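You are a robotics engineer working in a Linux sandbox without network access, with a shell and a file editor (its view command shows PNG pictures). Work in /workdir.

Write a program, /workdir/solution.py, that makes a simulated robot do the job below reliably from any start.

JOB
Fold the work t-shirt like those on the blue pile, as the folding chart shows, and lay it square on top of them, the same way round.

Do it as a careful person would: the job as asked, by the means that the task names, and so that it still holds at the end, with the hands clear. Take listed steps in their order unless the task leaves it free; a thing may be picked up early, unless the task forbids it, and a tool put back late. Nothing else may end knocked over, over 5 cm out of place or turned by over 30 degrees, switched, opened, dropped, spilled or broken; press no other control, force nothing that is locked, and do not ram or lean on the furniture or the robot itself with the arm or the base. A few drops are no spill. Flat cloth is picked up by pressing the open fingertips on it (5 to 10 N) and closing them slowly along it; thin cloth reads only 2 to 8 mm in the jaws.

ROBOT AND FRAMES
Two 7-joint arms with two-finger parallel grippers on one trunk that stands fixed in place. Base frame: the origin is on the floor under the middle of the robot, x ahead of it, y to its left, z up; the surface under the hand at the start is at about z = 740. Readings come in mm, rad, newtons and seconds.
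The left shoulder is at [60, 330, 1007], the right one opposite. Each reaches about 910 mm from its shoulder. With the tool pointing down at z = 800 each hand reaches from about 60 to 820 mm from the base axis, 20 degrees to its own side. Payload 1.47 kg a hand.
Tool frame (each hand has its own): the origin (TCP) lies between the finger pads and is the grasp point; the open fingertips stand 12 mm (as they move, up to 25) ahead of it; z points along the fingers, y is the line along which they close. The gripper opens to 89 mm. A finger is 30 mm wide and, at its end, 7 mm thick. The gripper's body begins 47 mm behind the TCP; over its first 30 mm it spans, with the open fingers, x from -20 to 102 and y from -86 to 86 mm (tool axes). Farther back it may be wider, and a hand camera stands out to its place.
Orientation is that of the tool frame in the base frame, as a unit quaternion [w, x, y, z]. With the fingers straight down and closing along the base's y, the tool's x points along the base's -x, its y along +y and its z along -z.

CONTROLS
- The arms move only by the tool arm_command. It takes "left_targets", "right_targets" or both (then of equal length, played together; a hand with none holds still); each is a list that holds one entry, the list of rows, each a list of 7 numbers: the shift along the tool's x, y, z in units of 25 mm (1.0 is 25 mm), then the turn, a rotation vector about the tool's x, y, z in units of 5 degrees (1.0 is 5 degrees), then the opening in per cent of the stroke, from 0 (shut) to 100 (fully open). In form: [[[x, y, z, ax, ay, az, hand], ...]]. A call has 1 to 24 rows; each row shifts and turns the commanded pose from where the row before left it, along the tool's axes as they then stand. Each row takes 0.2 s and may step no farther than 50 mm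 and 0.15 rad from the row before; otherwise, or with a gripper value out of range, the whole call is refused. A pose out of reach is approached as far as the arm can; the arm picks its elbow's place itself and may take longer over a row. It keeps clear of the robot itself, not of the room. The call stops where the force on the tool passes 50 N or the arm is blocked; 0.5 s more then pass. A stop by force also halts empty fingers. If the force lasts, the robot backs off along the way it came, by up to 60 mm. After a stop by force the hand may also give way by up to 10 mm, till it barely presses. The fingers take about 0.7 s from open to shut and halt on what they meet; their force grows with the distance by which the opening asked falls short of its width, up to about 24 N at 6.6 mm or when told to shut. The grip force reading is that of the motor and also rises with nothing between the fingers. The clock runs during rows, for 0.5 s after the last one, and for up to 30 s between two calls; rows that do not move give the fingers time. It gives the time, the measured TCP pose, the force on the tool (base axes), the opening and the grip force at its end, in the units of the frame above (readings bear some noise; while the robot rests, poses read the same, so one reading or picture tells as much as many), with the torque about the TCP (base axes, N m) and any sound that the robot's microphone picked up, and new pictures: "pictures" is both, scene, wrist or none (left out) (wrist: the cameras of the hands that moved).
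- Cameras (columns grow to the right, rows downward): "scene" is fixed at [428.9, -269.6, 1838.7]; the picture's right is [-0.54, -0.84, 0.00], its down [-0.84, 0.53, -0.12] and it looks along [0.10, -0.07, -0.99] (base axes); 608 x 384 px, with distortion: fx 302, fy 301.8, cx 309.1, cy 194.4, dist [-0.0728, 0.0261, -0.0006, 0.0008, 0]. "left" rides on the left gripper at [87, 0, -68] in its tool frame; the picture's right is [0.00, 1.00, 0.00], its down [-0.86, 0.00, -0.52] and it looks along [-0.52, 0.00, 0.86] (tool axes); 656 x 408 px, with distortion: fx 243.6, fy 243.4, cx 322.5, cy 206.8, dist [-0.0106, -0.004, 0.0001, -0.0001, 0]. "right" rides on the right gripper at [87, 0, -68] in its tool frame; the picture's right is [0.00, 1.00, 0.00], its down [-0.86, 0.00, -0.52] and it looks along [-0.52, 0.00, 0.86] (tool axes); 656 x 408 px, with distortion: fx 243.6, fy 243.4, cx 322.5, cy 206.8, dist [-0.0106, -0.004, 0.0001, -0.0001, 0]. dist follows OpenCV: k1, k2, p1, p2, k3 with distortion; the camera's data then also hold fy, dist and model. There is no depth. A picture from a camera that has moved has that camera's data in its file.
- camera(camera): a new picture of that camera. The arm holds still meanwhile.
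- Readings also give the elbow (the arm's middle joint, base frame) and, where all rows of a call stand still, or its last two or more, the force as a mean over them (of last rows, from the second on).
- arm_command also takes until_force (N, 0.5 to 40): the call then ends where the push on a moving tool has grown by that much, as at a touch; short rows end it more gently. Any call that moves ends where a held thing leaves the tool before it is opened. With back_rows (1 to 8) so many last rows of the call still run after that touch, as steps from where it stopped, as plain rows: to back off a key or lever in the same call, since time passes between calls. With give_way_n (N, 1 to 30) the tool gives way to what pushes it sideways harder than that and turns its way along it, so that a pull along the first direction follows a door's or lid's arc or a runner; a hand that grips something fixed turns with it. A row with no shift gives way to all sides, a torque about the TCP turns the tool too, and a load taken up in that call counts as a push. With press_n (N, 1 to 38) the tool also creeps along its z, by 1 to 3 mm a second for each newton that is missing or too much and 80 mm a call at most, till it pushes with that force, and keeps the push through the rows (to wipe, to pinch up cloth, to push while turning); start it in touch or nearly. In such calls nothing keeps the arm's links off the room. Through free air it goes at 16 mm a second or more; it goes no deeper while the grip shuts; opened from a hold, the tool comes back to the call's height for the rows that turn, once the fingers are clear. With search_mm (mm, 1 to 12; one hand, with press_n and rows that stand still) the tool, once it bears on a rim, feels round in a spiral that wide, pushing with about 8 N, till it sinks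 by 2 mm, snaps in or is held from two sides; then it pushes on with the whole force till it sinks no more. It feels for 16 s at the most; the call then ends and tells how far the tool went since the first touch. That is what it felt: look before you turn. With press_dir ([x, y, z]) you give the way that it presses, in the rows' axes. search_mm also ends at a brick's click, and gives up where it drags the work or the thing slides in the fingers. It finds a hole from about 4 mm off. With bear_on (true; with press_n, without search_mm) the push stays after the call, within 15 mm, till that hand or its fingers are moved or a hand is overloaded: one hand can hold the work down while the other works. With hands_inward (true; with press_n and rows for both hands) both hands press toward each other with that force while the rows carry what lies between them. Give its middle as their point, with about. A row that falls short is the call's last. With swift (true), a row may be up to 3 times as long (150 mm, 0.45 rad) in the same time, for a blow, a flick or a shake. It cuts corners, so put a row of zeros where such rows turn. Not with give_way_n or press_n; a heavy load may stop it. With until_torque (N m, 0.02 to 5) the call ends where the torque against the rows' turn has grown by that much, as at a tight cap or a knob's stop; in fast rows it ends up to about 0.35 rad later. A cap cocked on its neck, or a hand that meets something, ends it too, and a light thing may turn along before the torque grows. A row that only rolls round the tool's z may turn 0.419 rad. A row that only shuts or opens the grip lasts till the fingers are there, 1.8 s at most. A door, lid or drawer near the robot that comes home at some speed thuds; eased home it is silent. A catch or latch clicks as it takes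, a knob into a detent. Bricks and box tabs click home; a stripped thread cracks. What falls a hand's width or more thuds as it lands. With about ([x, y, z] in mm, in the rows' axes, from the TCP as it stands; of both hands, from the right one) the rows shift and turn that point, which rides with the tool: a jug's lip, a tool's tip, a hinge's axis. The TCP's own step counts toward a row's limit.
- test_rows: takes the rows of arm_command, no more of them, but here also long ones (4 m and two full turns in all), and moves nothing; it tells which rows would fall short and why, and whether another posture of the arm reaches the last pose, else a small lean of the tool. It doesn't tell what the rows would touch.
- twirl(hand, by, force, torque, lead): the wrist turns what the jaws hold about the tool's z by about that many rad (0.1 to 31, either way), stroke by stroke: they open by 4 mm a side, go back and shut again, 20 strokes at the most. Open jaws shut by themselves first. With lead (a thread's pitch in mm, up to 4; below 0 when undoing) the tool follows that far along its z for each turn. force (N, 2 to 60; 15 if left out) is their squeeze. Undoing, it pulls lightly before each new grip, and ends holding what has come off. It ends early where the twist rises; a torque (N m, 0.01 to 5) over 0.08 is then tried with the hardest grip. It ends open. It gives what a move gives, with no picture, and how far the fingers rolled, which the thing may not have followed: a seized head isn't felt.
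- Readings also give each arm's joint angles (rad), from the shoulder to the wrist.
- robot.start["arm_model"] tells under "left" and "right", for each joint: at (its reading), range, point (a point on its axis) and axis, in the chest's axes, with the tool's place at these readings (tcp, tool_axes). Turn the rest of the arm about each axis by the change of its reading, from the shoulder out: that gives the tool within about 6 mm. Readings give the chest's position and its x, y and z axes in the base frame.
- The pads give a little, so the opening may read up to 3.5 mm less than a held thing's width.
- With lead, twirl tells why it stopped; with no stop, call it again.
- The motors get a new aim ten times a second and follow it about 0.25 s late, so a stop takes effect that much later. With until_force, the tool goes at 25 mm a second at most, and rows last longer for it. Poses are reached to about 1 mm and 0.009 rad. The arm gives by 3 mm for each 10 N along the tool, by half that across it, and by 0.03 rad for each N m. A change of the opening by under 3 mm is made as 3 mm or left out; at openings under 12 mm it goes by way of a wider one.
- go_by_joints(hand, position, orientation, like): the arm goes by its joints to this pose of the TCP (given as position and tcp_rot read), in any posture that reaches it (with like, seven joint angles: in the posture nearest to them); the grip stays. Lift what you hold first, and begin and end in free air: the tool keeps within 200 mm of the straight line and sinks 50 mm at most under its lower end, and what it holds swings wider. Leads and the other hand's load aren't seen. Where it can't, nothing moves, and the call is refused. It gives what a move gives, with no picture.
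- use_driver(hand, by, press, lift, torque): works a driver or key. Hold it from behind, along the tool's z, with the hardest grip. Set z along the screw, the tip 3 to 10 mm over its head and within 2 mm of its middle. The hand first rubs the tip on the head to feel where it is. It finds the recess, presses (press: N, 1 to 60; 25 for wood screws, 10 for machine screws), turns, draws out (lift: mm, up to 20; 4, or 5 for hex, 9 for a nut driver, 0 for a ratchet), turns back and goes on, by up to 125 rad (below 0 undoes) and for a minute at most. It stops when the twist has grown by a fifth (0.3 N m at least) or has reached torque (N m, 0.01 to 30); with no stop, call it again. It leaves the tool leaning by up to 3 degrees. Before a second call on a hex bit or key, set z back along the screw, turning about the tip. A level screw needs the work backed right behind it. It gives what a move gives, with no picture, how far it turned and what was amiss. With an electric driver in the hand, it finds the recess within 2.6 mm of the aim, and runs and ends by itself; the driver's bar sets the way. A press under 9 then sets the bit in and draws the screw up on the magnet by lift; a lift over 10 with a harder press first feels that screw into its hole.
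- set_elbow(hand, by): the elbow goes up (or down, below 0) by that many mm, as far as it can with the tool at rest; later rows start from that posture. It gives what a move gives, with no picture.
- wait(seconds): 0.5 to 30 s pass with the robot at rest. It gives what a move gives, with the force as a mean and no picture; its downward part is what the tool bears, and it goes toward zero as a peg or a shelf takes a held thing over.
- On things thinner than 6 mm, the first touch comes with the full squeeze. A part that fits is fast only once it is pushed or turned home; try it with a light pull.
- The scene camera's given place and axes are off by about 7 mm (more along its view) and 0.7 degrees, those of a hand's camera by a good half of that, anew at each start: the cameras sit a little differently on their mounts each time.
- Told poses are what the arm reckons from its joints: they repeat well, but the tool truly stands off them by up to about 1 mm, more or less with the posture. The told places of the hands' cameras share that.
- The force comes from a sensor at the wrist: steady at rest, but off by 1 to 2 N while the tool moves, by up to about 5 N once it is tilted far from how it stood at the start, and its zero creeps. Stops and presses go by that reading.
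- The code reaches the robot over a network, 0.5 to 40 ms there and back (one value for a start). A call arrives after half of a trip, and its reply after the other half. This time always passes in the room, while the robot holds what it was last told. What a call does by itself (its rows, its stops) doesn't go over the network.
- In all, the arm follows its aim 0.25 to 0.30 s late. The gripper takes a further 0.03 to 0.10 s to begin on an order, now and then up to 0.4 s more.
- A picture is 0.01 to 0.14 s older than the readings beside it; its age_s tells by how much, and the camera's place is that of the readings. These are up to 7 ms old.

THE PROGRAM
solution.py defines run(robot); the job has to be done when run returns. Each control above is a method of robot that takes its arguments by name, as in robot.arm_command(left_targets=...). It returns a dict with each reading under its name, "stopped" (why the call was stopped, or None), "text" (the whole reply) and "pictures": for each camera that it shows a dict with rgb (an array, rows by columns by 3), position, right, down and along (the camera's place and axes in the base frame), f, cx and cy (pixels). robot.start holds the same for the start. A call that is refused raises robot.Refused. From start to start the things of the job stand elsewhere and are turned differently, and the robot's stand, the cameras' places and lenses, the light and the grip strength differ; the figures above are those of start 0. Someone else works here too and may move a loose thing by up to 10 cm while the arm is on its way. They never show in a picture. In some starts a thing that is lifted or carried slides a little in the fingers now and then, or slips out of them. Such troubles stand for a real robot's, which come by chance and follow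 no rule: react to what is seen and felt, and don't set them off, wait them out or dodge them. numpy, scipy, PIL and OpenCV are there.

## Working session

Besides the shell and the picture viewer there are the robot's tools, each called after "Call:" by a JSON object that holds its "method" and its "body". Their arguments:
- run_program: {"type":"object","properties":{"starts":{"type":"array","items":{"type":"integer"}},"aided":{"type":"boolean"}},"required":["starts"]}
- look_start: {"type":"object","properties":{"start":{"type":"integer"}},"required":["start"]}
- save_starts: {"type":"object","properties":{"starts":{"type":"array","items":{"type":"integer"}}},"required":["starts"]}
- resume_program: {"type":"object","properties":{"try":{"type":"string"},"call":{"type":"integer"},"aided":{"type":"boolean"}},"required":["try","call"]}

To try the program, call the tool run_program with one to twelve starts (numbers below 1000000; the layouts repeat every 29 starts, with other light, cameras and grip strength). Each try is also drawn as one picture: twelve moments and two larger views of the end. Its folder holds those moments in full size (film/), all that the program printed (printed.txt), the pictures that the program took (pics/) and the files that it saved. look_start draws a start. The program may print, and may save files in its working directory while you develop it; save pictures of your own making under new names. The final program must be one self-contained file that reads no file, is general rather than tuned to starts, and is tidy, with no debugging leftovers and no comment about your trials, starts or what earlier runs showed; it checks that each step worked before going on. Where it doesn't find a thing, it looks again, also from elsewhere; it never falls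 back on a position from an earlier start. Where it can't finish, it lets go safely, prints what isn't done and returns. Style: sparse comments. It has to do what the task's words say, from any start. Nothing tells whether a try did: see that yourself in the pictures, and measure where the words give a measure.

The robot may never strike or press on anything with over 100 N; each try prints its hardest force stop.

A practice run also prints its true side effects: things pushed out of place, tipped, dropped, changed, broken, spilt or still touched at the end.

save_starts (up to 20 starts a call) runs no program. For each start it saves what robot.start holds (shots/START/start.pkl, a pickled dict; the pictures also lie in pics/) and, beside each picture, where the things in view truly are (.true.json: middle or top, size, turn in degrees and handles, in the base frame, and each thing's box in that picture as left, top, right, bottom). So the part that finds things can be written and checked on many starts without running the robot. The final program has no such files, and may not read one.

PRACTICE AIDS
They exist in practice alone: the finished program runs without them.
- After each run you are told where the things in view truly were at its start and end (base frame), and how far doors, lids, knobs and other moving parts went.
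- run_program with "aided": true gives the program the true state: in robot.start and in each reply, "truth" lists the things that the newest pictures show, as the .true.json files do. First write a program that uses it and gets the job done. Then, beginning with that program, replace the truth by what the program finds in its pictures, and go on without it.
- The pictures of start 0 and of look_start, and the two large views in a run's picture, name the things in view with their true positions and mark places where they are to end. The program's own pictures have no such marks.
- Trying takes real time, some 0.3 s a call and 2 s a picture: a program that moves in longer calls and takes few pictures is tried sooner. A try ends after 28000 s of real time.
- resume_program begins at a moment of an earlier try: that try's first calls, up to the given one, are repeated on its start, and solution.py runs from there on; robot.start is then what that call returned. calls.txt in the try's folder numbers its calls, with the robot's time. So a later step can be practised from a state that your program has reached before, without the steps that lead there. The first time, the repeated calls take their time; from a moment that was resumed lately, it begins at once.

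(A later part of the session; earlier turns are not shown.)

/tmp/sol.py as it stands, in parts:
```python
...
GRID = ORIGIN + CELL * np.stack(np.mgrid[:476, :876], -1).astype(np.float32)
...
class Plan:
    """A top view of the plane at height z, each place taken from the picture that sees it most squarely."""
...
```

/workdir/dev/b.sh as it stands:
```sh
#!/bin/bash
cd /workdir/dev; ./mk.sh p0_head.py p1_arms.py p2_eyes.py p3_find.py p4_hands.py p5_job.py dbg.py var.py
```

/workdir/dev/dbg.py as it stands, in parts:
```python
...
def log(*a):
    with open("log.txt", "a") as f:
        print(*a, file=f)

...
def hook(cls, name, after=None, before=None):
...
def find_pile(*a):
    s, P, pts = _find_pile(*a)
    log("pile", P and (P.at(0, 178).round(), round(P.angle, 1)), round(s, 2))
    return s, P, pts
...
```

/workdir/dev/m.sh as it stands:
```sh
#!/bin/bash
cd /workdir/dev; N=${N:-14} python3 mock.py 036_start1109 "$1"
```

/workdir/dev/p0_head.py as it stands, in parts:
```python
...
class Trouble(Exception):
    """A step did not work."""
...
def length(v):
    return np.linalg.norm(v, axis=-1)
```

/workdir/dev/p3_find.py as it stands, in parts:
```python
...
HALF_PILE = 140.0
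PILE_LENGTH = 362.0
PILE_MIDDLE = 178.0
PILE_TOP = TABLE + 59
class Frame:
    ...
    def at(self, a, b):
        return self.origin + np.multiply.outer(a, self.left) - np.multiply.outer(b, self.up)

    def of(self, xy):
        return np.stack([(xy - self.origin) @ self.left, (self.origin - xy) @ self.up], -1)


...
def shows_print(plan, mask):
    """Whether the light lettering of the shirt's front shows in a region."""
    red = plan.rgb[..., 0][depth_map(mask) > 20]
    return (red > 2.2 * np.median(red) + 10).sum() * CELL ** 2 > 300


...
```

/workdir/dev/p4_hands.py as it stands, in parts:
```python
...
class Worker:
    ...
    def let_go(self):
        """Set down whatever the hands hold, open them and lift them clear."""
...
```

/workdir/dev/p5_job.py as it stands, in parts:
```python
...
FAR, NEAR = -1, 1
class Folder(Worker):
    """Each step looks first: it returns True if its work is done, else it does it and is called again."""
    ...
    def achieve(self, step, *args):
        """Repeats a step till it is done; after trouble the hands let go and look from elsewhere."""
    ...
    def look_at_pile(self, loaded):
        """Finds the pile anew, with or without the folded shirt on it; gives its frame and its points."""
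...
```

```bash
cd /workdir/dev; cat p3_find.py p4_hands.py
```

```text
# ---------------------------------------------------------------- finding things

# The flat shirt: across from its middle, and down from the collar's points.
TOP_LINE = np.array([(0, 20), (45, 15), (79, 0), (200, 83), (356, 208)], float)
LAID_LINE = np.array([(0, 22), (45, 16), (78, 0), (110, 20), (140, 32), (200, 54)], float)
HALF_BODY = 236.0
BODY_LENGTH = 675.0
PILE_LINE = np.array([(0, 13), (40, 10), (67, 0), (85, 16), (130, 29)], float)
HALF_PILE = 140.0
PILE_LENGTH = 362.0
PILE_MIDDLE = 178.0
PILE_TOP = TABLE + 59


class Frame:
    """Garment coordinates: a runs to the left when looking toward the collar, b toward the hem."""

    def __init__(self, origin, angle):
        self.origin, self.angle = np.array(origin, float), angle
        self.up, self.left = unit(angle), unit(angle + 90)

    def at(self, a, b):
        return self.origin + np.multiply.outer(a, self.left) - np.multiply.outer(b, self.up)

    def of(self, xy):
        return np.stack([(xy - self.origin) @ self.left, (self.origin - xy) @ self.up], -1)


def blobs(plan, least=300e2):
    """Cloth regions of at least that area, largest first."""
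    labels, count = ndimage.label(plan.cloth)
    masks = [ndimage.binary_fill_holes(labels == k) for k in 1 + np.flatnonzero(
        np.bincount(labels.ravel(), minlength=count + 1)[1:] * CELL ** 2 > least)]
    return sorted(masks, key=np.sum, reverse=True)


def depth_map(mask):
    """Distance into a region from its outline; negative outside."""
    inside, outside = (cv2.distanceTransform(m.astype(np.uint8), cv2.DIST_L2, 5) for m in (mask, ~mask))
    return CELL * np.where(mask, inside - 0.5, 0.5 - outside)


def outline_along(depth, start, way, span=70.0):
    """Where the region ends, going along a unit direction, within span of start."""
    steps = np.arange(-span, span, 0.5)
    inside = probe(depth, cells(start + steps[:, None] * way)) > 0
    ends = steps[:-1][inside[:-1] & ~inside[1:]]
    if not len(ends):
        raise Trouble("an edge of the shirt is not where it should be")
    return start + way * ends[np.abs(ends).argmin()]


def near_edge(plan):
    """The x of the table's near edge."""
    red = np.where(plan.seen & ~plan.cloth, np.log(plan.rgb[..., 0] + 10), np.nan)
    xs, ys = GRID[2:-2, 0, 0], GRID[0, :, 1]
    rise = np.nan_to_num(red[4:] - red[:-4])[:, (ys > -600) & (ys < 400)].clip(0, 0.4).mean(1)
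    return xs[(xs < 420) & (rise > 0.2)].max(initial=xs[0]) - CELL


def shows_print(plan, mask):
    """Whether the light lettering of the shirt's front shows in a region."""
    red = plan.rgb[..., 0][depth_map(mask) > 20]
    return (red > 2.2 * np.median(red) + 10).sum() * CELL ** 2 > 300


def top_line(reach, line=TOP_LINE):
    """Points and outward normals along the shirt's top outline, out to a = +-reach."""
    a = np.arange(-reach, reach + 1.0, 10.0)
    b = np.interp(np.abs(a), *line.T)
    normal = np.c_[np.gradient(b, a), -np.ones_like(a)]
    return np.c_[a, b], normal / length(normal)[:, None]


def find_shoulders(mask):
    """The frame that puts collar, shoulders and sleeve tops on the region's outline, and the share that fits."""
    depth = depth_map(mask)
    points, normal = top_line(330)

    def fit(frame, width):
        off = [probe(depth, cells(frame.at(*(points + s * normal).T))) + s for s in (-12, 12)]
        return np.exp(-0.5 * (off[0] ** 2 + off[1] ** 2) / width ** 2).mean()

    rim = GRID[::3, ::3][np.abs(depth[::3, ::3]) < 3]
    options = []
    for angle in range(0, 360, 4):
        frame = Frame((0, 0), angle)
        origins = rim - frame.at(*TOP_LINE[2])
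        off = [probe(depth, cells(origins[:, None] + frame.at(*(points + s * normal)[::2].T))) + s for s in (-12, 12)]
        score = np.exp(-0.5 * (off[0] ** 2 + off[1] ** 2) / 12 ** 2).mean(1)
        options.append((score.max(), *origins[score.argmax()], angle))
    fits = [minimize(lambda v: -fit(Frame(v[:2], v[2]), 7.0), v[1:], method="Nelder-Mead",
                     options={"initial_simplex": v[1:] + np.r_[np.zeros((1, 3)), np.diag([5, 5, 2])], "xatol": 0.1, "fatol": 1e-3})
            for v in np.array(sorted(options, reverse=True)[:8])]
    best = min(fits, key=lambda f: f.fun)
    return Frame(best.x[:2], wrap(best.x[2])), -best.fun


def fit_outline(depth, guess, points, normal, width=8.0):
    """The frame near the guess that puts the points on a region's outline, and the share that fits."""
    def fit(v, width):
        frame = Frame(v[:2], v[2])
        off = [probe(depth, cells(frame.at(*(points + s * normal).T))) + s for s in (-6, 6)]
        return -np.exp(-0.25 * (off[0] ** 2 + off[1] ** 2) / width ** 2).mean()

    v = np.r_[guess.origin, guess.angle]
    for w in (3 * width, width):
        best = minimize(fit, v, args=(w,), method="Nelder-Mead",
                        options={"initial_simplex": v + np.r_[np.zeros((1, 3)), np.diag([6, 6, 1.5])], "xatol": 0.05, "fatol": 1e-4})
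        v = best.x
    return Frame(v[:2], v[2]), -best.fun


def side(a, first, last):
    """Points and outward normals along one side of a garment."""
    b = np.arange(first, last + 1.0, 20.0)
    return np.c_[0 * b + a, b], np.c_[0 * b + np.sign(a), 0 * b]


def joined(*parts):
    return [np.concatenate(p) for p in zip(*parts)]


def across(b, reach):
    """Points and outward normals along a garment's lower end."""
    a = np.arange(-reach, reach + 1.0, 20.0)
    return np.c_[a, 0 * a + b], np.c_[0 * a, 0 * a + 1]


def find_pile(plan, like=None):
    """The share that fits, frame and points of the topmost shirt on the pile (turned about like that, if given)."""
    outline = joined(top_line(125, PILE_LINE), side(HALF_PILE, 50, 340), side(-HALF_PILE, 50, 340),
                     across(PILE_LENGTH, 120))
    fits = [(0.0, None, None)]
    for mask in blobs(plan, 700e2):
        middle, _, angle = cv2.minAreaRect(GRID[mask].astype(np.float32))
        depth = depth_map(mask)
        for turn in angle + np.arange(0, 360, 90):
            if like is None or abs(wrap(turn - like)) < 45:
                frame, share = fit_outline(depth, Frame(middle + unit(turn) * PILE_MIDDLE, wrap(turn)), *outline, 5.0)
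                fits.append((share, frame, GRID[mask]))
    return max(fits, key=lambda f: f[0])
# ---------------------------------------------------------------- handling cloth

class Pinch:
    """A pinch at an edge: the inner finger pins the cloth, the outer one slides up to it along the table.

    Far from the shoulder the jaws are skewed so that the tool can lean for reach with both fingers down.
    """

    def __init__(self, hand, edge, inward, camera, gap=45.0, deep=35.0, rise=2.0, scoop=3.0, cant=0.0):
        self.hand, self.edge, self.outward = hand, edge, -inward
        self.spot, self.rise, self.level = edge + deep * inward, rise, TABLE - 2.5
        skew, tilt = np.mgrid[-60:61:5, -32:33:2].reshape(2, -1)
        ways, asides = unit(heading(inward) + skew), tilt[:, None] * unit(heading(inward) + skew + 90)
        gaps = np.minimum(gap / np.cos(np.radians(skew)), max(gap, 70.0))
        first = [pose(self.spot - w * g / 2, TABLE, 0, g, a + w * math.degrees(rise / g))
                 for w, g, a in zip(ways, gaps, asides)]
        last = [pose(self.spot, TABLE, 0, 0, a + w * scoop) for w, a in zip(ways, asides)]
        lacking = np.maximum(reach(hand, first)[1], 0) + np.maximum(reach(hand, last)[1], 0)
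        best = (np.hypot(skew / 2.5, tilt - cant) + 20 * lacking).argmin()
        self.inward, self.aside, self.gap, self.skew = ways[best], asides[best], gaps[best], skew[best]
        # Sliding outward under load close to the shoulder would wedge the arm.
        radial = self.spot - SHOULDER[hand][:2]
        self.wedges = length(radial) < 470 and radial @ self.inward > 0.5 * length(radial)
        self.give, self.ease, self.scoop = (0.3, 1.0, 0.0) if self.wedges else (0.0, 0.0, scoop)
        self.grip = self.spot - self.give * self.gap * self.inward
        self.yaw = jaw_yaw(hand, heading(inward), camera) + self.skew

    def pose(self, share=1.0, wiggle=0.0):
        """The pose with a share of the first gap left."""
        gap = share * self.gap
        lean = min(math.atan(self.rise / (gap + 7)), max(math.atan(self.rise / (self.gap + 7)), math.radians(self.scoop)))
        middle = self.spot - self.inward * (gap / 2 + (1 - share) * self.give * self.gap)
        leaning = pose(middle, 0, self.yaw + wiggle, gap, math.degrees(max(lean, -0.1)) * self.inward + self.aside)
        return standing(self.hand, leaning, self.level + (1 - share) * self.ease)

    def balance(self, push, torque):
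        """Corrects height and lean from what the wrist feels; tells whether both fingers bore well."""
        inner = 0.5 + (torque[0] * self.inward[1] - torque[1] * self.inward[0]) / max(push, 2.0) / (self.gap + 7)
        change = 0.0 if push < 2 else 1.4 if inner > 0.8 else -0.9 if inner < 0.1 else 0.0
        self.rise += change
        self.level = max(self.level + np.clip(0.3 * (push - PRESS), -2.5, 6.0) - 0.5 * max(change, 0), TABLE - 6)
        return not change and abs(push - PRESS) < 4


class Worker:
    """Looking and the basic moves with cloth."""

    def __init__(self, robot):
        self.arms = Arms(robot)
        self.mounts = dict.fromkeys(HANDS)
        self.offset = np.zeros(2)
        self.views()

    def views(self):
        pictures = self.arms.reply["pictures"]
        for h in HANDS:
            if h in pictures and self.mounts[h] is None and self.arms.gap(h) > OPEN - 1:
                self.mounts[h] = find_mount(pictures[h])
        return [View(pictures[h], np.zeros(6) if self.mounts[h] is None else self.mounts[h], self.arms.gap(h))
                for h in HANDS if h in pictures]

    def lookout(self, hand, xy):
        return pose(xy + self.offset, 1190, wrap(-90, MID_YAW[hand]), OPEN, (0, 14))

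    def look(self, **places):
        """Pictures from the hands, high over their places."""
        at = self.arms.at
        self.arms.move({h: changed(at[h], z=max(at[h][2], 900)) for h in places},
                       {h: self.lookout(h, xy) for h, xy in places.items()}, {"rows": 2}, pictures="wrist")
        return self.views()

    def pinch(self, *pinches, least=1.8, watch=True):
        """Press the open fingertips on the cloth and close them along it, till each holds at least that much."""
        arms = self.arms

        def above(height):
            return {p.hand: changed(p.pose(), z=p.pose()[2] + height) for p in pinches}

        arms.move(above(80), above(40) | {"rows": 2}, pictures="wrist" if watch else None)
        if any(arms.miss(p.hand) > 8 for p in pinches):
            raise Trouble("a hand cannot reach the cloth")
        if watch:
            depth = depth_map(Plan(self.views()).cloth)
            for p in pinches:
                outline_along(depth, p.edge, p.outward, 22.0)
        free = {p.hand: (arms.force(p.hand)[2], arms.torque(p.hand)) for p in pinches}
        arms.move(above(8), above(0) | {"rows": 2})
        for _ in range(4):
            if all([p.balance(arms.force(p.hand)[2] - free[p.hand][0], arms.torque(p.hand) - free[p.hand][1])
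                    for p in pinches]):
                break
            arms.move(above(0) | {"rows": 2})
        arms.move(*[{p.hand: p.pose(share, 1.5 * (k % 2)) for p in pinches}
                    for k, share in enumerate([1, 0.8, 0.6, 0.4, 0.2, 0, 0, 0])],
                  **({"press_n": PRESS} if any(p.wedges for p in pinches) else {}))
        self.check_grip([p.hand for p in pinches], least)

    def check_grip(self, hands, least=0.8):
        for h in hands:
            if self.arms.gap(h) < least:
                raise Trouble(f"the {h} hand holds too little cloth")

    def swing(self, goals, height):
        """Carry what the hands hold over to the goals in an arc."""
        starts = {h: self.arms.at[h] for h in goals}
        legs = []
        for turn in np.linspace(0, math.pi, 7)[1:]:
            share, up = (1 - math.cos(turn)) / 2, [0, 0, height * math.sin(turn), 0, 0, 0, 0]
            legs.append({h: p + share * (goals[h] - p) + up for h, p in starts.items()})
        self.arms.move(*legs, step=25)

    def release(self, hands, way, follow):
        """Open the hands and draw them off along a way, then up."""
        def gone(by, rise):
            return {h: changed(self.arms.at[h], by * way, z=self.arms.at[h][2] + rise, gap=40) for h in hands}

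        self.arms.move(gone(0, 0) | {"rows": 2}, gone(follow, 5) | {"step": 25}, gone(follow + 10, 90))

    def smooth_off(self, way, follow, z):
        """Open both hands ahead of the trailing finger, which then strokes the held end flat."""
        def gone(by, height):
            return {h: changed(self.arms.at[h], (by + 22) * way, z=height, gap=50) for h in HANDS}

        self.arms.move(gone(0, z) | {"rows": 3}, gone(follow, z) | {"step": 22}, gone(follow + 10, z + 90))

    def let_go(self):
        """Set down whatever the hands hold, open them and lift them clear."""
        arms = self.arms
        arms.at = {h: arms.read_pose(h, p[3], p[4]) for h, p in arms.at.items()}
        holding = [h for h in HANDS if arms.at[h][4] == 0 and arms.gap(h) > 0.8]
        if holding and all(arms.at[h][2] > TABLE + 40 for h in holding):
            with suppress(Trouble):
                arms.move({h: changed(arms.at[h], z=TABLE + 25) for h in holding}, until_force=8)
        for h, away in (("right", -70), ("left", 70)):
            p = changed(arms.at[h], z=arms.at[h][2] + 4, gap=max(arms.at[h][4], 45))
            with suppress(Trouble):
                arms.move({h: p, "rows": 3}, {h: changed(p, z=max(p[2], PILE_TOP + 70))},
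                          {h: changed(p, (0, away), z=max(p[2], 950))})
```

```bash
cd /workdir/dev; cat p5_job.py; cat dbg.py var.py
```

```text
# ---------------------------------------------------------------- the job

FOLD = 138.0
HEM_FOLD = 129.0
HEM_TO = 135.0
GRIP = (70.0, 50.0, 34.0)
DRAG_IN = 60.0
SPREAD = 4.0
LOOK_OFFSETS = ((0, 0), (50, -40), (-40, -60))
FAR, NEAR = -1, 1


class Folder(Worker):
    """Each step looks first: it returns True if its work is done, else it does it and is called again."""

    def __init__(self, robot):
        super().__init__(robot)
        self.shirt = self.pile = self.home = self.plan = self.near = None
        self.round = 0

    def achieve(self, step, *args):
        """Repeats a step till it is done; after trouble the hands let go and look from elsewhere."""
        offsets = list(LOOK_OFFSETS)
        for self.round in range(6):
            self.offset = np.array(offsets[0], float)
            try:
                if step(*args):
                    return
            except Trouble as trouble:
                offsets.pop(0)
                if not offsets:
                    raise
                print(f"Trying again: {trouble}.")
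                self.let_go()
            self.plan = None
        raise Trouble("repeating the step does not help")

    def look_at_shirt(self, top):
        if self.plan is None:
            F = self.shirt
            self.plan = Plan(self.look(left=np.minimum(F.at(0, top), (np.inf, 340)), right=F.at(0, top + 360)))
        axis = cells(self.shirt.at(0, np.arange(100, 300, 10)))
        return next((m for m in blobs(self.plan) if probe(m.astype(float), axis).mean() > 0.5), None)

    def survey(self, top=200):
        """The shirt's region and its depth map."""
        mask = self.look_at_shirt(top)
        if mask is None:
            raise Trouble("the shirt is not where it was laid")
        return mask, depth_map(mask)

    def refit(self, depth, *parts):
        """Moves the shirt's frame to where parts of its outline fit, if they do; gives the share that fits."""
        frame, share = fit_outline(depth, self.shirt, *joined(*parts))
        if share > 0.35:
            self.shirt = frame
        return share

    def side_at(self, depth, s, b):
        """The a of the shirt's outline on one side."""
        F = self.shirt
        return F.of(outline_along(depth, F.at(s * FOLD, b), s * F.left, 150))[0]

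    def end_at(self, depth, a, b, way):
        """The b of the shirt's outline near a place, toward the collar (way 1) or the hem (-1)."""
        F = self.shirt
        return F.of(outline_along(depth, F.at(a, b), way * F.up, 120))[1]

    def centre(self, depth, last):
        """Sets the shirt's frame between its folded sides, which have to be straight down to b = last."""
        F, bs = self.shirt, np.linspace(70, last, 12)
        near, far = (np.array([self.side_at(depth, s, b) for b in bs]) for s in (NEAR, FAR))
        if np.percentile(np.abs(near - far - 2 * FOLD), 80) > 45:
            raise Trouble("the sides are not folded straight")
        slope, a = least_squares(lambda v: v[0] * bs + v[1] - (near + far) / 2, [0, 0], loss="soft_l1", f_scale=3).x
        self.shirt = F = Frame(F.at(a, 0), F.angle - math.degrees(slope))
        top = np.median([self.end_at(depth, a, 20, 1) - np.interp(abs(a), *LAID_LINE.T) for a in range(-100, 101, 10)])
        self.shirt = Frame(F.at(0, top), F.angle)
        return self.shirt

    def find_things(self):
        """Looks over the whole table; gives the shirt's region."""
        arms, first = self.arms, {"right": (480, -560), "left": (520, 420)}
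        arms.move({h: changed(arms.at[h], z=1150) for h in HANDS})
        for h, xy in first.items():
            arms.reposture(h, self.lookout(h, xy))
        views = self.look(**first) + self.look(left=(560, 150), right=(560, -210))
        plan = Plan(views)
        self.near = near_edge(plan)
        share, self.pile, _ = find_pile(Plan(views, PILE_TOP - 20))
        if share < 0.55:
            raise Trouble("the pile is not to be seen")
        for mask in blobs(plan):
            if probe(mask.astype(float), cells([self.pile.at(0, PILE_MIDDLE)]))[0] < 0.5:
                return mask
        raise Trouble("the shirt is not to be seen")

    def lies_spread(self):
        mask = self.look_at_shirt(200)
        if mask is None:
            return False
        if shows_print(self.plan, mask):
            raise Trouble("the shirt lies face up")
        # Where the table's edge is far from the robot, the near side hangs over it.
        sides = [side(s * HALF_BODY, 340, 620) for s in ((FAR, NEAR) if self.near < 260 else (FAR,))]
        return self.refit(depth_map(mask), across(BODY_LENGTH, 120), *sides) > 0.55

    def spread(self):
        """Takes the shirt by the shoulders and lays it out face down, with the collar to the left."""
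        if self.shirt is not None and self.lies_spread():
            return True
        mask = self.find_things()
        F, share = find_shoulders(mask)
        if share < 0.45:
            raise Trouble("the shirt's shoulders are not to be seen")
        flip, depth, pinches = 1 if self.shirt is None else -1, depth_map(mask), []
        for h, s in (("left", flip), ("right", -flip)):
            out = unit(F.angle + s * 14)
            edge = outline_along(depth, F.at(s * 235, np.interp(235, *TOP_LINE.T)), out)
            pinches.append(Pinch(h, edge, -out, F.angle + flip * 90, deep=37))
        self.arms.move({p.hand: changed(p.pose(), z=950) for p in pinches})
        self.pinch(*pinches)
        self.lay(*pinches)

    def lay(self, left, right):
        half, bearing = length(left.spot - right.spot) / 2, heading(left.spot - right.spot)

        def both(middle, angle, z, slack=1, twist=0, splay=0):
            return {p.hand: pose(middle + s * (half - slack) * unit(angle), z, angle + s * (180 + twist) + p.skew, 0,
                                 s * splay * unit(angle)) for p, s in ((left, 1), (right, -1))}

        x, hang, turning = 490 if self.near < 225 else 505, BODY_LENGTH - 96, abs(bearing) > 40
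        top = TABLE + hang + 40
        first = SHOULDER["left"][1] - math.sqrt(825 ** 2 - (x + half - SHOULDER["left"][0]) ** 2)
        last = first + hang + 5
        self.arms.move(both((left.spot + right.spot) / 2, bearing, 830, slack=4), both((520, 50), 90 * turning, 1130),
                       both((500, 30), 60 * turning, top - 20), both((x, -40), 30 * turning, top + 10, twist=10),
                       both((x, first + 40), 0, top + 10, twist=10), both((x, first), 0, top, twist=10) | {"step": 15},
                       {"rows": 6})
        self.shirt = Frame((x, last + 96), 90)
        self.arms.move(both((x, first + 45), 0, top - 50, twist=10), both((x, last - 200), 0, 935, twist=10, splay=30),
                       both((x, last), 0, TABLE + 16, slack=0, twist=10, splay=30), step=40)
        self.release(HANDS, unit(90), 20)

    def open_shoulders(self):
        """Brushes the shoulders flat where they have fallen back over the shirt, while one hand holds it down."""
        (_, depth), F = self.survey(), self.shirt
        top = np.interp(128, *LAID_LINE.T)
        lacks = {a: self.end_at(depth, a, 70, 1) - top for a in (FAR * 128, NEAR * 128)}
        legs = [leg for a, lack in lacks.items() if lack > max(20, 10 * self.round) for leg in self.sweep(a, top, lack)]
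        if not legs:
            if self.refit(depth, top_line(190, LAID_LINE), side(-HALF_BODY, 340, 620)) < 0.35:
                raise Trouble("the shirt does not lie flat")
            return True
        self.arms.reposture("right", changed(legs[0]["right"], z=950))
        self.arms.move(*legs)

    def sweep(self, a, top, lack):
        F, first, low = self.shirt, top + 2 * lack + 20, TABLE + 6.5 - 0.5 * min(self.round, 2)
        hold = standing("right", pose(F.at(0.8 * a, 450), 0, -180, 30, 12 * F.up), TABLE + 0.5)
        off, high = {"right": changed(hold, z=800)}, low + 0.14 * lack

        def brush(b, z, lean, gap=0):
            return {"left": pose(F.at(a, b), z, 180, gap, lean * F.up)}

        return [brush(first + 5, 800, 10) | off, brush(first + 5, 770, 10) | {"right": changed(hold, z=hold[2] + 8)},
                brush(first, low + 1, 10) | {"right": hold, "rows": 2}, brush(top + 1.6 * lack, low, 10) | {"step": 25},
                brush(top + 0.9 * lack, high, 5) | {"step": 25}, brush(top - 25, high - 2, -10) | {"step": 25},
                brush(top - 40, 785, 0, 20) | {"rows": 2}, brush(top - 40, 815, 0, 20) | off]

    def fold_side(self, s):
        """Folds one side in by shoulder and hem; the far side also draws the shirt fully onto the table."""
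        (_, depth), F = self.survey(), self.shirt
        if all(s * self.side_at(depth, s, b) < FOLD + 45 for b in (400, 500, 600)):
            if s == FAR:
                self.refit(depth, top_line(130, LAID_LINE), side(-(FOLD + 2 * HEM_FOLD) / 3, 330, 620))
            return True
        out, G = s * F.left, F
        lines = FOLD + 5, HEM_FOLD + 2 if s == FAR else self.side_at(depth, FAR, 610) + 2 * HEM_FOLD - 3
        pinches = [Pinch("left", F.at(s * 240, 125), -out, 90, gap=40, rise=0),
                   Pinch("right", F.at(self.side_at(depth, s, 610), 610), -out, 90)]
        self.pinch(*pinches, watch=False)
        if s == FAR:
            by = {"left": 565 - F.at(0, 125)[0], "right": max(515, self.near + 265) - F.at(0, 610)[0]}
            at = self.arms.at
            self.arms.move({h: changed(at[h], z=TABLE + 10) for h in HANDS},
                           {h: changed(at[h], (by[h] + 18) * out, z=TABLE + 10) for h in HANDS}, step=20)
            chest, hem = F.at(0, 125) + by["left"] * out, F.at(0, 610) + by["right"] * out
            self.shirt = G = Frame(chest + 125 * unit(heading(chest - hem)), heading(chest - hem))
        goals = {}
        for p, stretch, line in zip(pinches, (3, -3), lines):
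            a, b = F.of((p.spot + p.grip) / 2)
            goals[p.hand] = pose(G.at(2 * s * line - a, b - stretch), TABLE + 12, p.yaw + G.angle - F.angle, 0)
        self.swing(goals, 40)
        self.release(HANDS, -out, 35)

    def fold_sleeves(self):
        (mask, _), F = self.survey(), self.shirt
        points, done = F.of(GRID[mask & (GRID[..., 0] > self.near + 25)]), True
        for s in (FAR, NEAR):
            a, b = points[(points[:, 1] < 380) & (s * points[:, 0] > FOLD + 20 + 8 * self.round)].T
            if len(a) < 20:
                continue
            tip, line, done = (s * a).max(), 2 * FOLD - 216, False
            b = b[s * a > tip - 30].mean()
            p = Pinch("left", F.at(s * tip, b), -s * F.left, 90)
            self.pinch(p, least=1.0)
            self.swing({"left": pose(F.at(s * (2 * line - tip + 35), b), TABLE + 15, p.yaw, 0)}, 0.6 * (tip - line - 29))
            self.release(["left"], -s * F.left, 35)
        return done

    def take_end(self, depth, b, inset, least, cant=0.0, **how):
        """Pinches both corners of the end that lies near b; gives the pinches."""
        F, pinches = self.shirt, []
        for h, s, aside in (("right", NEAR, (-80, -120)), ("left", FAR, (0, 0))):
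            a = self.side_at(depth, s, b - 40) - s * inset
            pinches.append(Pinch(h, F.at(a, self.end_at(depth, a, b, -1)), F.up, 0, cant=cant * (s == NEAR), **how))
            self.arms.reposture(h, changed(pinches[-1].pose(), aside, z=880))
        self.pinch(*pinches, least=least)
        return pinches

    def fold_hem(self):
        """Lifts the hem, draws the shirt toward the middle of the table and lays the hem below the collar."""
        (mask, depth), F, arms = self.survey(200 if self.round == 0 else 100), self.shirt, self.arms
        if np.percentile(F.of(GRID[mask])[:, 1], 99) < 500:
            self.centre(depth, 320)
            if not all(abs(self.end_at(depth, a, PILE_LENGTH, -1) - PILE_LENGTH) < 40 for a in (-100, 0, 100)):
                raise Trouble("the folded shirt has not the length of the others")
            return True
        F = self.centre(depth, 620)
        pinches = self.take_end(depth, BODY_LENGTH, 27, 3.0, cant=-8, gap=62, deep=50, rise=5, scoop=10)
        middle, held = np.mean([F.of(p.spot) for p in pinches], 0)

        def both(frame, b, z, shift=0, lean=0):
            return {p.hand: pose(frame.at(F.of(p.spot)[0] + shift, b), z, p.yaw, 0, lean * F.up * (p.hand == "right"))
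                    for p in pinches}

        arms.move(both(F, held, 800), both(F, held - 15, 1080, 15, 25), both(F, held - 215, 1000, 15, 25), {"rows": 2},
                  step=30, pictures="wrist")
        self.check_grip(HANDS)
        cloth = Plan(self.views()).cloth
        a, b = F.of(GRID[cloth]).T
        guess = Frame(F.at(0, np.percentile(b[(np.abs(a) < 100) & (b > 0)], 0.1)), F.angle)
        G, _ = fit_outline(depth_map(cloth), guess, *joined(top_line(130, LAID_LINE), side(FOLD, 70, 200), side(-FOLD, 70, 200)))
        self.shirt = G = Frame(G.at(0, 60) + 60 * F.up, F.angle)
        arms.move(both(G, HEM_TO + 140, 935, -middle, 25), both(G, HEM_TO + 50, 850, -middle, 25),
                  both(G, HEM_TO, TABLE + 28, -middle, 12), step=30)
        self.smooth_off(F.up, 60, TABLE + 21)

    def look_at_pile(self, loaded):
        """Finds the pile anew, with or without the folded shirt on it; gives its frame and its points."""
        views = []
        for aside in (-55, 110, -180):
            views += self.look(right=self.pile.at(0, PILE_MIDDLE) + (0, aside))
            self.pile_plan = Plan(views, PILE_TOP + (10 if loaded else -20))
            share, frame, points = find_pile(self.pile_plan, self.pile.angle)
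            if share > (0.3 if loaded else 0.6):
                self.pile = frame
                return frame, points
        raise Trouble("the pile is not to be seen")

    def slide_pile(self, goal, loaded):
        """Slides the pile sideways by the foot of its lowest shirt."""
        (P, points), arms = self.look_at_pile(loaded), self.arms

        def beyond(frame, s):
            return np.percentile(s * frame.of(points)[:, 0], 99.7) - HALF_PILE

        s = max((1, -1), key=lambda s: beyond(goal, s))
        if beyond(goal, s) < 24 + 4 * self.round:
            if abs(goal.of(P.at(0, 0))[1]) > (40 if loaded else 90) or abs(wrap(P.angle - goal.angle)) > 20:
                raise Trouble("the pile has not come to its place")
            return True

        def pusher(frame, off, z=None):
            p = pose(frame.at(s * (HALF_PILE + 15 + off), PILE_MIDDLE), TABLE, frame.angle - 180 + s * 90, OPEN, -s * 8 * frame.left)
            return {"right": standing("right", p, TABLE + 3) if z is None else changed(p, z=z)}

        clear = max(beyond(P, s), 0) + 28
        arms.move(pusher(P, clear, 1000), pusher(P, clear, PILE_TOP + 45))
        if arms.move(pusher(P, clear, TABLE + 15), until_force=8)["stopped"]:
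            raise Trouble("the hand met something beside the pile")
        self.pile = goal
        arms.move(pusher(P, clear) | {"rows": 2}, pusher(P, 5), pusher(goal, 5), step=22)
        arms.move(pusher(goal, 40, TABLE + 9), pusher(goal, 40, 950))

    def fetch_pile(self):
        """Brings the pile to where both hands reach over it."""
        if self.home is None:
            self.home, _ = self.look_at_pile(False)
        x = self.home.at(0, PILE_MIDDLE)[0]
        spot = max(x + np.clip(470 - x, -50, 50), self.near + 200), self.shirt.at(0, PILE_LENGTH)[1] - 250
        return self.slide_pile(Frame(spot + PILE_MIDDLE * self.home.up, self.home.angle), False)

    def turn_over(self):
        """Lifts the shirt by its fold and lays it on the pile, collar first and face up."""
        mask, arms, P = self.look_at_shirt(100), self.arms, self.pile
        if mask is None:
            return True
        depth = depth_map(mask)
        F = self.centre(depth, 320)
        pinches = self.take_end(depth, PILE_LENGTH, GRIP[2], 5.0, gap=GRIP[0], deep=GRIP[1], rise=9, scoop=14)
        middle, held = np.mean([F.of(p.spot) for p in pinches], 0)
        turn, hang = wrap(P.angle + 180 - F.angle, 90), held + 8

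        def both(place, share, z, lean=0):
            G = Frame(place, F.angle + share * turn)
            return {p.hand: pose(G.at((F.of(p.spot)[0] - middle) * (1 + share * SPREAD / 110), (1 - 2 * share) * (F.of(p.spot)[1] - held)), z,
                                 p.yaw + share * turn, 0, lean * G.up * (p.hand == "right")) for p in pinches}

        high, lifted, first = PILE_TOP + hang + 55, F.at(middle, held - 180), P.at(-5, -20 - DRAG_IN)
        last = PILE_MIDDLE + (held - GRIP[1]) / 2 - 10
        arms.move(both(F.at(middle, held), 0, 800, 5), both(F.at(middle, held - 80), 0.1, 930, 25), both(lifted, 0.25, high, 25), step=30)
        self.check_grip(HANDS, 3.0)
        arms.move(*[both(lifted + t * (first - lifted) - (50 * math.sin(math.pi * t), 0), 0.25 + 0.75 * t, high, max(25 - 60 * t, 0))
                    for t in np.linspace(0.2, 1, 5)], {"rows": 4}, step=30)
        self.check_grip(HANDS, 3.0)
        arms.move(both(first, 1, PILE_TOP + hang), both(P.at(0, last - 90 - DRAG_IN), 1, PILE_TOP + 85), step=25)
        arms.move(both(P.at(0, last - 25), 1, PILE_TOP + 35), both(P.at(0, last), 1, PILE_TOP + 17), step=20)
        self.smooth_off(-P.up, GRIP[1] + 15, PILE_TOP + 17)

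    def work(self, steps):
        for what, *step in steps:
            self.achieve(*step)


def run(robot):
    folder = Folder(robot)
    steps = [("lay the shirt out face down", folder.spread), ("open its shoulders", folder.open_shoulders),
             ("fold the far side in", folder.fold_side, FAR), ("fold the near side in", folder.fold_side, NEAR),
             ("fold the sleeves in", folder.fold_sleeves), ("fold the hem up", folder.fold_hem),
             ("bring the pile within reach", folder.fetch_pile), ("turn the shirt over onto the pile", folder.turn_over)]
    folder.work(steps)
    folder.achieve(folder.slide_pile, folder.home, True)


import time, json
T0 = time.time()
def log(*a):
    with open("log.txt", "a") as f:
        print(*a, file=f)

def things(r):
    t = r.get("truth") or []
    return t["things"] if isinstance(t, dict) else t

def note(A, tag, full=False):
    r = A.reply
    t = next((x for x in things(r) if x["name"] == "work t-shirt"), None)
    log("%-8s t=%.0f real=%d" % (tag, r["time_s"], time.time() - T0), " | ".join("%s w=%.1f miss=%.1f" % (h[0], r[h + "_width"], A.miss(h)) for h in HANDS),
        *([np.array(t["own_corners"], int).tolist(), np.array(t["neck"], int).tolist(), t["top_z"]] if t else []))
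    if full and t:
        log("   T", json.dumps({"tag": tag, "shirt": t, "pile": [x for x in things(r) if x["name"].startswith("folded")]}))

PIC = [0]
_send = Arms.send
def send(self, path, pictures, options):
    done = _send(self, path, pictures, options)
    for line in self.reply["text"].split("\n"):
        if not line.startswith(("stops so far", "time_s", "left_", "right_", "chest", "truth", "left joints", "right joints")):
            log("  !", "t=%.1f" % self.reply["time_s"], line[:220])
    if self.reply["stopped"] and "reach" not in self.reply["stopped"]:
        for h in path[0]:
            log("   stop", h, *[np.round(self.reply[h + k], 2).tolist() for k in ("_position", "_wrist_force", "_ft_torque", "_joint angles", "_elbow")], tool_poses(h, path[-1][h])[0].round())
    return done
Arms.send = send

def hook(cls, name, after=None, before=None):
    f = getattr(cls, name)
    def g(self, *a, **k):
        if before: before(self, *a, **k)
        r = f(self, *a, **k)
        if after: after(self, r, *a, **k)
        return r
    g.__name__ = name
    setattr(cls, name, g)

fr = lambda F: "%s %.1f" % (F.origin.round(), F.angle)
hook(Worker, "check_grip", before=lambda W, *a, **k: note(W.arms, "grip"))
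hook(Folder, "achieve", before=lambda W, step, *a: log("--", step.__name__, *[x for x in a if isinstance(x, int)], "t=%.0f" % W.arms.reply["time_s"]))
hook(Worker, "let_go", before=lambda W: log("LET GO", __import__("traceback").format_exc()[-330:]))
hook(Folder, "sweep", before=lambda W, a, top, lack: log("lack", a, round(lack)))
hook(Folder, "refit", after=lambda W, r, *a: log("refit", fr(W.shirt), round(r, 2)))
def after_centre(W, F, depth, last):
    log("centre", fr(F), [[round(W.side_at(depth, s, b)) for s in (1, -1)] for b in np.linspace(70, last, 5 if last > 400 else 3)],
        [round(W.end_at(depth, a, last + 45, -1)) for a in (-100, 0, 100)])
hook(Folder, "centre", after=after_centre)
_find_pile = find_pile
def find_pile(*a):
    s, P, pts = _find_pile(*a)
    log("pile", P and (P.at(0, 178).round(), round(P.angle, 1)), round(s, 2))
    return s, P, pts
def after_pile(W, r, loaded):
    P = r[0]
    log("   true", [(np.array(x["centre"], int).tolist(), x["yaw"]) for x in things(W.arms.reply) if x["name"].startswith("folded")], "extent", np.percentile(P.of(r[1])[:, 0], [0.3, 99.7]).round())
    if loaded:
        note(W.arms, "on pile" if not getattr(W, "seen", 0) else "end", True)
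        log("   P", json.dumps({"tag": "on pile" if not getattr(W, "seen", 0) else "end", "position": np.array(W.arms.reply["pictures"]["right"]["position"]).tolist()}))
        if not getattr(W, "seen", 0) and PROFILE:
            A, c = W.arms, P.at(0, 178)
            back = A.at["left"]
            A.move({"left": pose(c + (-30, 330), 950, 270, OPEN, (0, -45))})
            A.move({"left": pose(c + (0, 330), 830, 270, OPEN, (0, -45))}, {"rows": 2}, pictures="wrist")
            A.move({"left": pose(c + (-30, 330), 950, 270, OPEN, (0, -45))}, {"left": back})
        W.seen = 1
hook(Folder, "look_at_pile", after=after_pile)
def before_pinch(W, *ps, **k):
    log("pinch", [(p.spot.round().tolist(), int(p.skew)) for p in ps])
hook(Worker, "pinch", before=before_pinch)
PROFILE = True
_run = run
def run(robot):
    v = VARIANTS[round(10 * robot.start["left_position"][0]) % len(VARIANTS)]
    log("variant   ", v)
    globals().update(v)
    try:
        _run(robot)
    except Exception:
        import traceback
        log(traceback.format_exc()[-700:])
        print("FAILED")
VARIANTS = [{}, dict(DRAG_IN=25), dict(HEM_TO=150)]
```

```bash
cd /workdir/dev; python3 - <<'E'
s=open('p5_job.py').read()
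i=s.index("    def work(self, steps):")
s=s[:i]+'''    def check_stack(self):
        """Looks whether the shirt lies face up and within the pile's outline."""
        P, points = self.look_at_pile(True)
        sizes = np.ptp(np.percentile(P.of(points), [0.5, 99.5], axis=0), axis=0)
        if max(sizes - (2 * HALF_PILE, PILE_LENGTH)) > 50:
            raise Trouble("the shirt stands out over the pile")
        if not shows_print(self.plan, length(GRID - P.at(0, PILE_MIDDLE)) < HALF_PILE):
            raise Trouble("the shirt's front does not show")
        return True

    def work(self, *steps):
        """Does the steps in their order; where one fails, lets go and tells what is left undone."""
        for k, (_, *step) in enumerate(steps):
            try:
                self.achieve(*step)
            except Exception as trouble:
                print(f"Stopped: {trouble}. Not done: {'; '.join(what for what, *_ in steps[k:])}.")
                with suppress(Exception):
                    self.let_go()
                return False
        return True


def run(robot):
    folder = Folder(robot)
    done = folder.work(("lay the shirt out face down", folder.spread),
                       ("brush its shoulders flat", folder.open_shoulders),
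                       ("fold the far side in", folder.fold_side, FAR),
                       ("fold the near side in", folder.fold_side, NEAR),
                       ("fold the sleeves in", folder.fold_sleeves),
                       ("fold the hem up", folder.fold_hem),
                       ("bring the pile within reach", folder.fetch_pile),
                       ("turn the shirt over onto the pile", folder.turn_over))
    if folder.home is not None:
        done &= folder.work(("slide the pile back to its place", folder.slide_pile, folder.home, done))
    if done and folder.work(("lay the shirt square and face up", folder.check_stack)):
        print("The shirt lies folded on the pile.")
'''
s=s.replace("""            self.pile_plan = Plan(views, PILE_TOP + (10 if loaded else -20))
            share, frame, points = find_pile(self.pile_plan, self.pile.angle)
""","""            self.pile_plan = Plan(views, PILE_TOP + (10 if loaded else -20))
            share, frame, points = find_pile(self.pile_plan, self.pile.angle)
""")
s=s.replace("shows_print(self.plan, length(GRID","shows_print(self.pile_plan, length(GRID")
open('p5_job.py','w').write(s)
d=open('dbg.py').read()
d=d.replace('''hook(Worker, "let_go", before=lambda W: log("LET GO", __import__("traceback").format_exc()[-330:]))''','''hook(Worker, "let_go", before=lambda W: log("LET GO", __import__("traceback").format_exc()[-430:]))''')
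open('dbg.py','w').write(d)
E
./b.sh; N=60 ./m.sh "['000','005','006','009','020','028','034','046','055','056','064','070','076','080','084','086','087','096','097','101','112','113','116','123','125']"
```

```text
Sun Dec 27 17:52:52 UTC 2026
centre [564. 390.] 83.2 [[137, -140], [134, -135], [143, -142]] [358, 364, 354]
-- fetch_pile t=134
pile (([ 470., -557.]), (5.4)) 0.9
   true [] extent [-139.  139.]
pile (([ 470., -557.]), (5.4)) 0.9
   true [] extent [-139.  139.]
pile (([ 461., -224.]), (6.9)) 0.91
   true [] extent [-139.  139.]
-- turn_over t=159
centre [564. 390.] 83.3 [[138, -140], [135, -137], [143, -141]] [358, 362, 353]
pinch [([419.0, 103.0], 0), ([635.0, 73.0], 0)]
-- slide_pile True t=188
pile (([ 451., -222.]), (8.0)) 0.76
   true [] extent [-148.  147.]
   P {"tag": "on pile", "position": [460.8, -214.0, 1289.2]}
pile None 0.0
pile None 0.0
pile None 0.0
LET GO 
    if step(*args):
       ~~~~^^^^^^^
  File "/workdir/solution.py", line 881, in slide_pile
    (P, points), arms = self.look_at_pile(loaded), self.arms
                        ~~~~~~~~~~~~~~~~~^^^^^^^^
  File "/workdir/solution.py", line 1013, in g
    r = f(self, *a, **k)
  File "/workdir/solution.py", line 877, in look_at_pile
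    raise Trouble("the pile is not to be seen")
<run_path>.Trouble: the pile is not to be seen

pile None 0.0
pile None 0.0
pile None 0.0
LET GO 
    if step(*args):
       ~~~~^^^^^^^
  File "/workdir/solution.py", line 881, in slide_pile
    (P, points), arms = self.look_at_pile(loaded), self.arms
                        ~~~~~~~~~~~~~~~~~^^^^^^^^
  File "/workdir/solution.py", line 1013, in g
    r = f(self, *a, **k)
  File "/workdir/solution.py", line 877, in look_at_pile
    raise Trouble("the pile is not to be seen")
<run_path>.Trouble: the pile is not to be seen

pile None 0.0
pile None 0.0
pile None 0.0
LET GO 
    if step(*args):
       ~~~~^^^^^^^
  File "/workdir/solution.py", line 881, in slide_pile
    (P, points), arms = self.look_at_pile(loaded), self.arms
                        ~~~~~~~~~~~~~~~~~^^^^^^^^
  File "/workdir/solution.py", line 1013, in g
    r = f(self, *a, **k)
  File "/workdir/solution.py", line 877, in look_at_pile
    raise Trouble("the pile is not to be seen")
<run_path>.Trouble: the pile is not to be seen

Trying again: the pile is not to be seen.
Trying again: the pile is not to be seen.
Stopped: the pile is not to be seen. Not done: slide the pile back to its place.
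mock time 236
```

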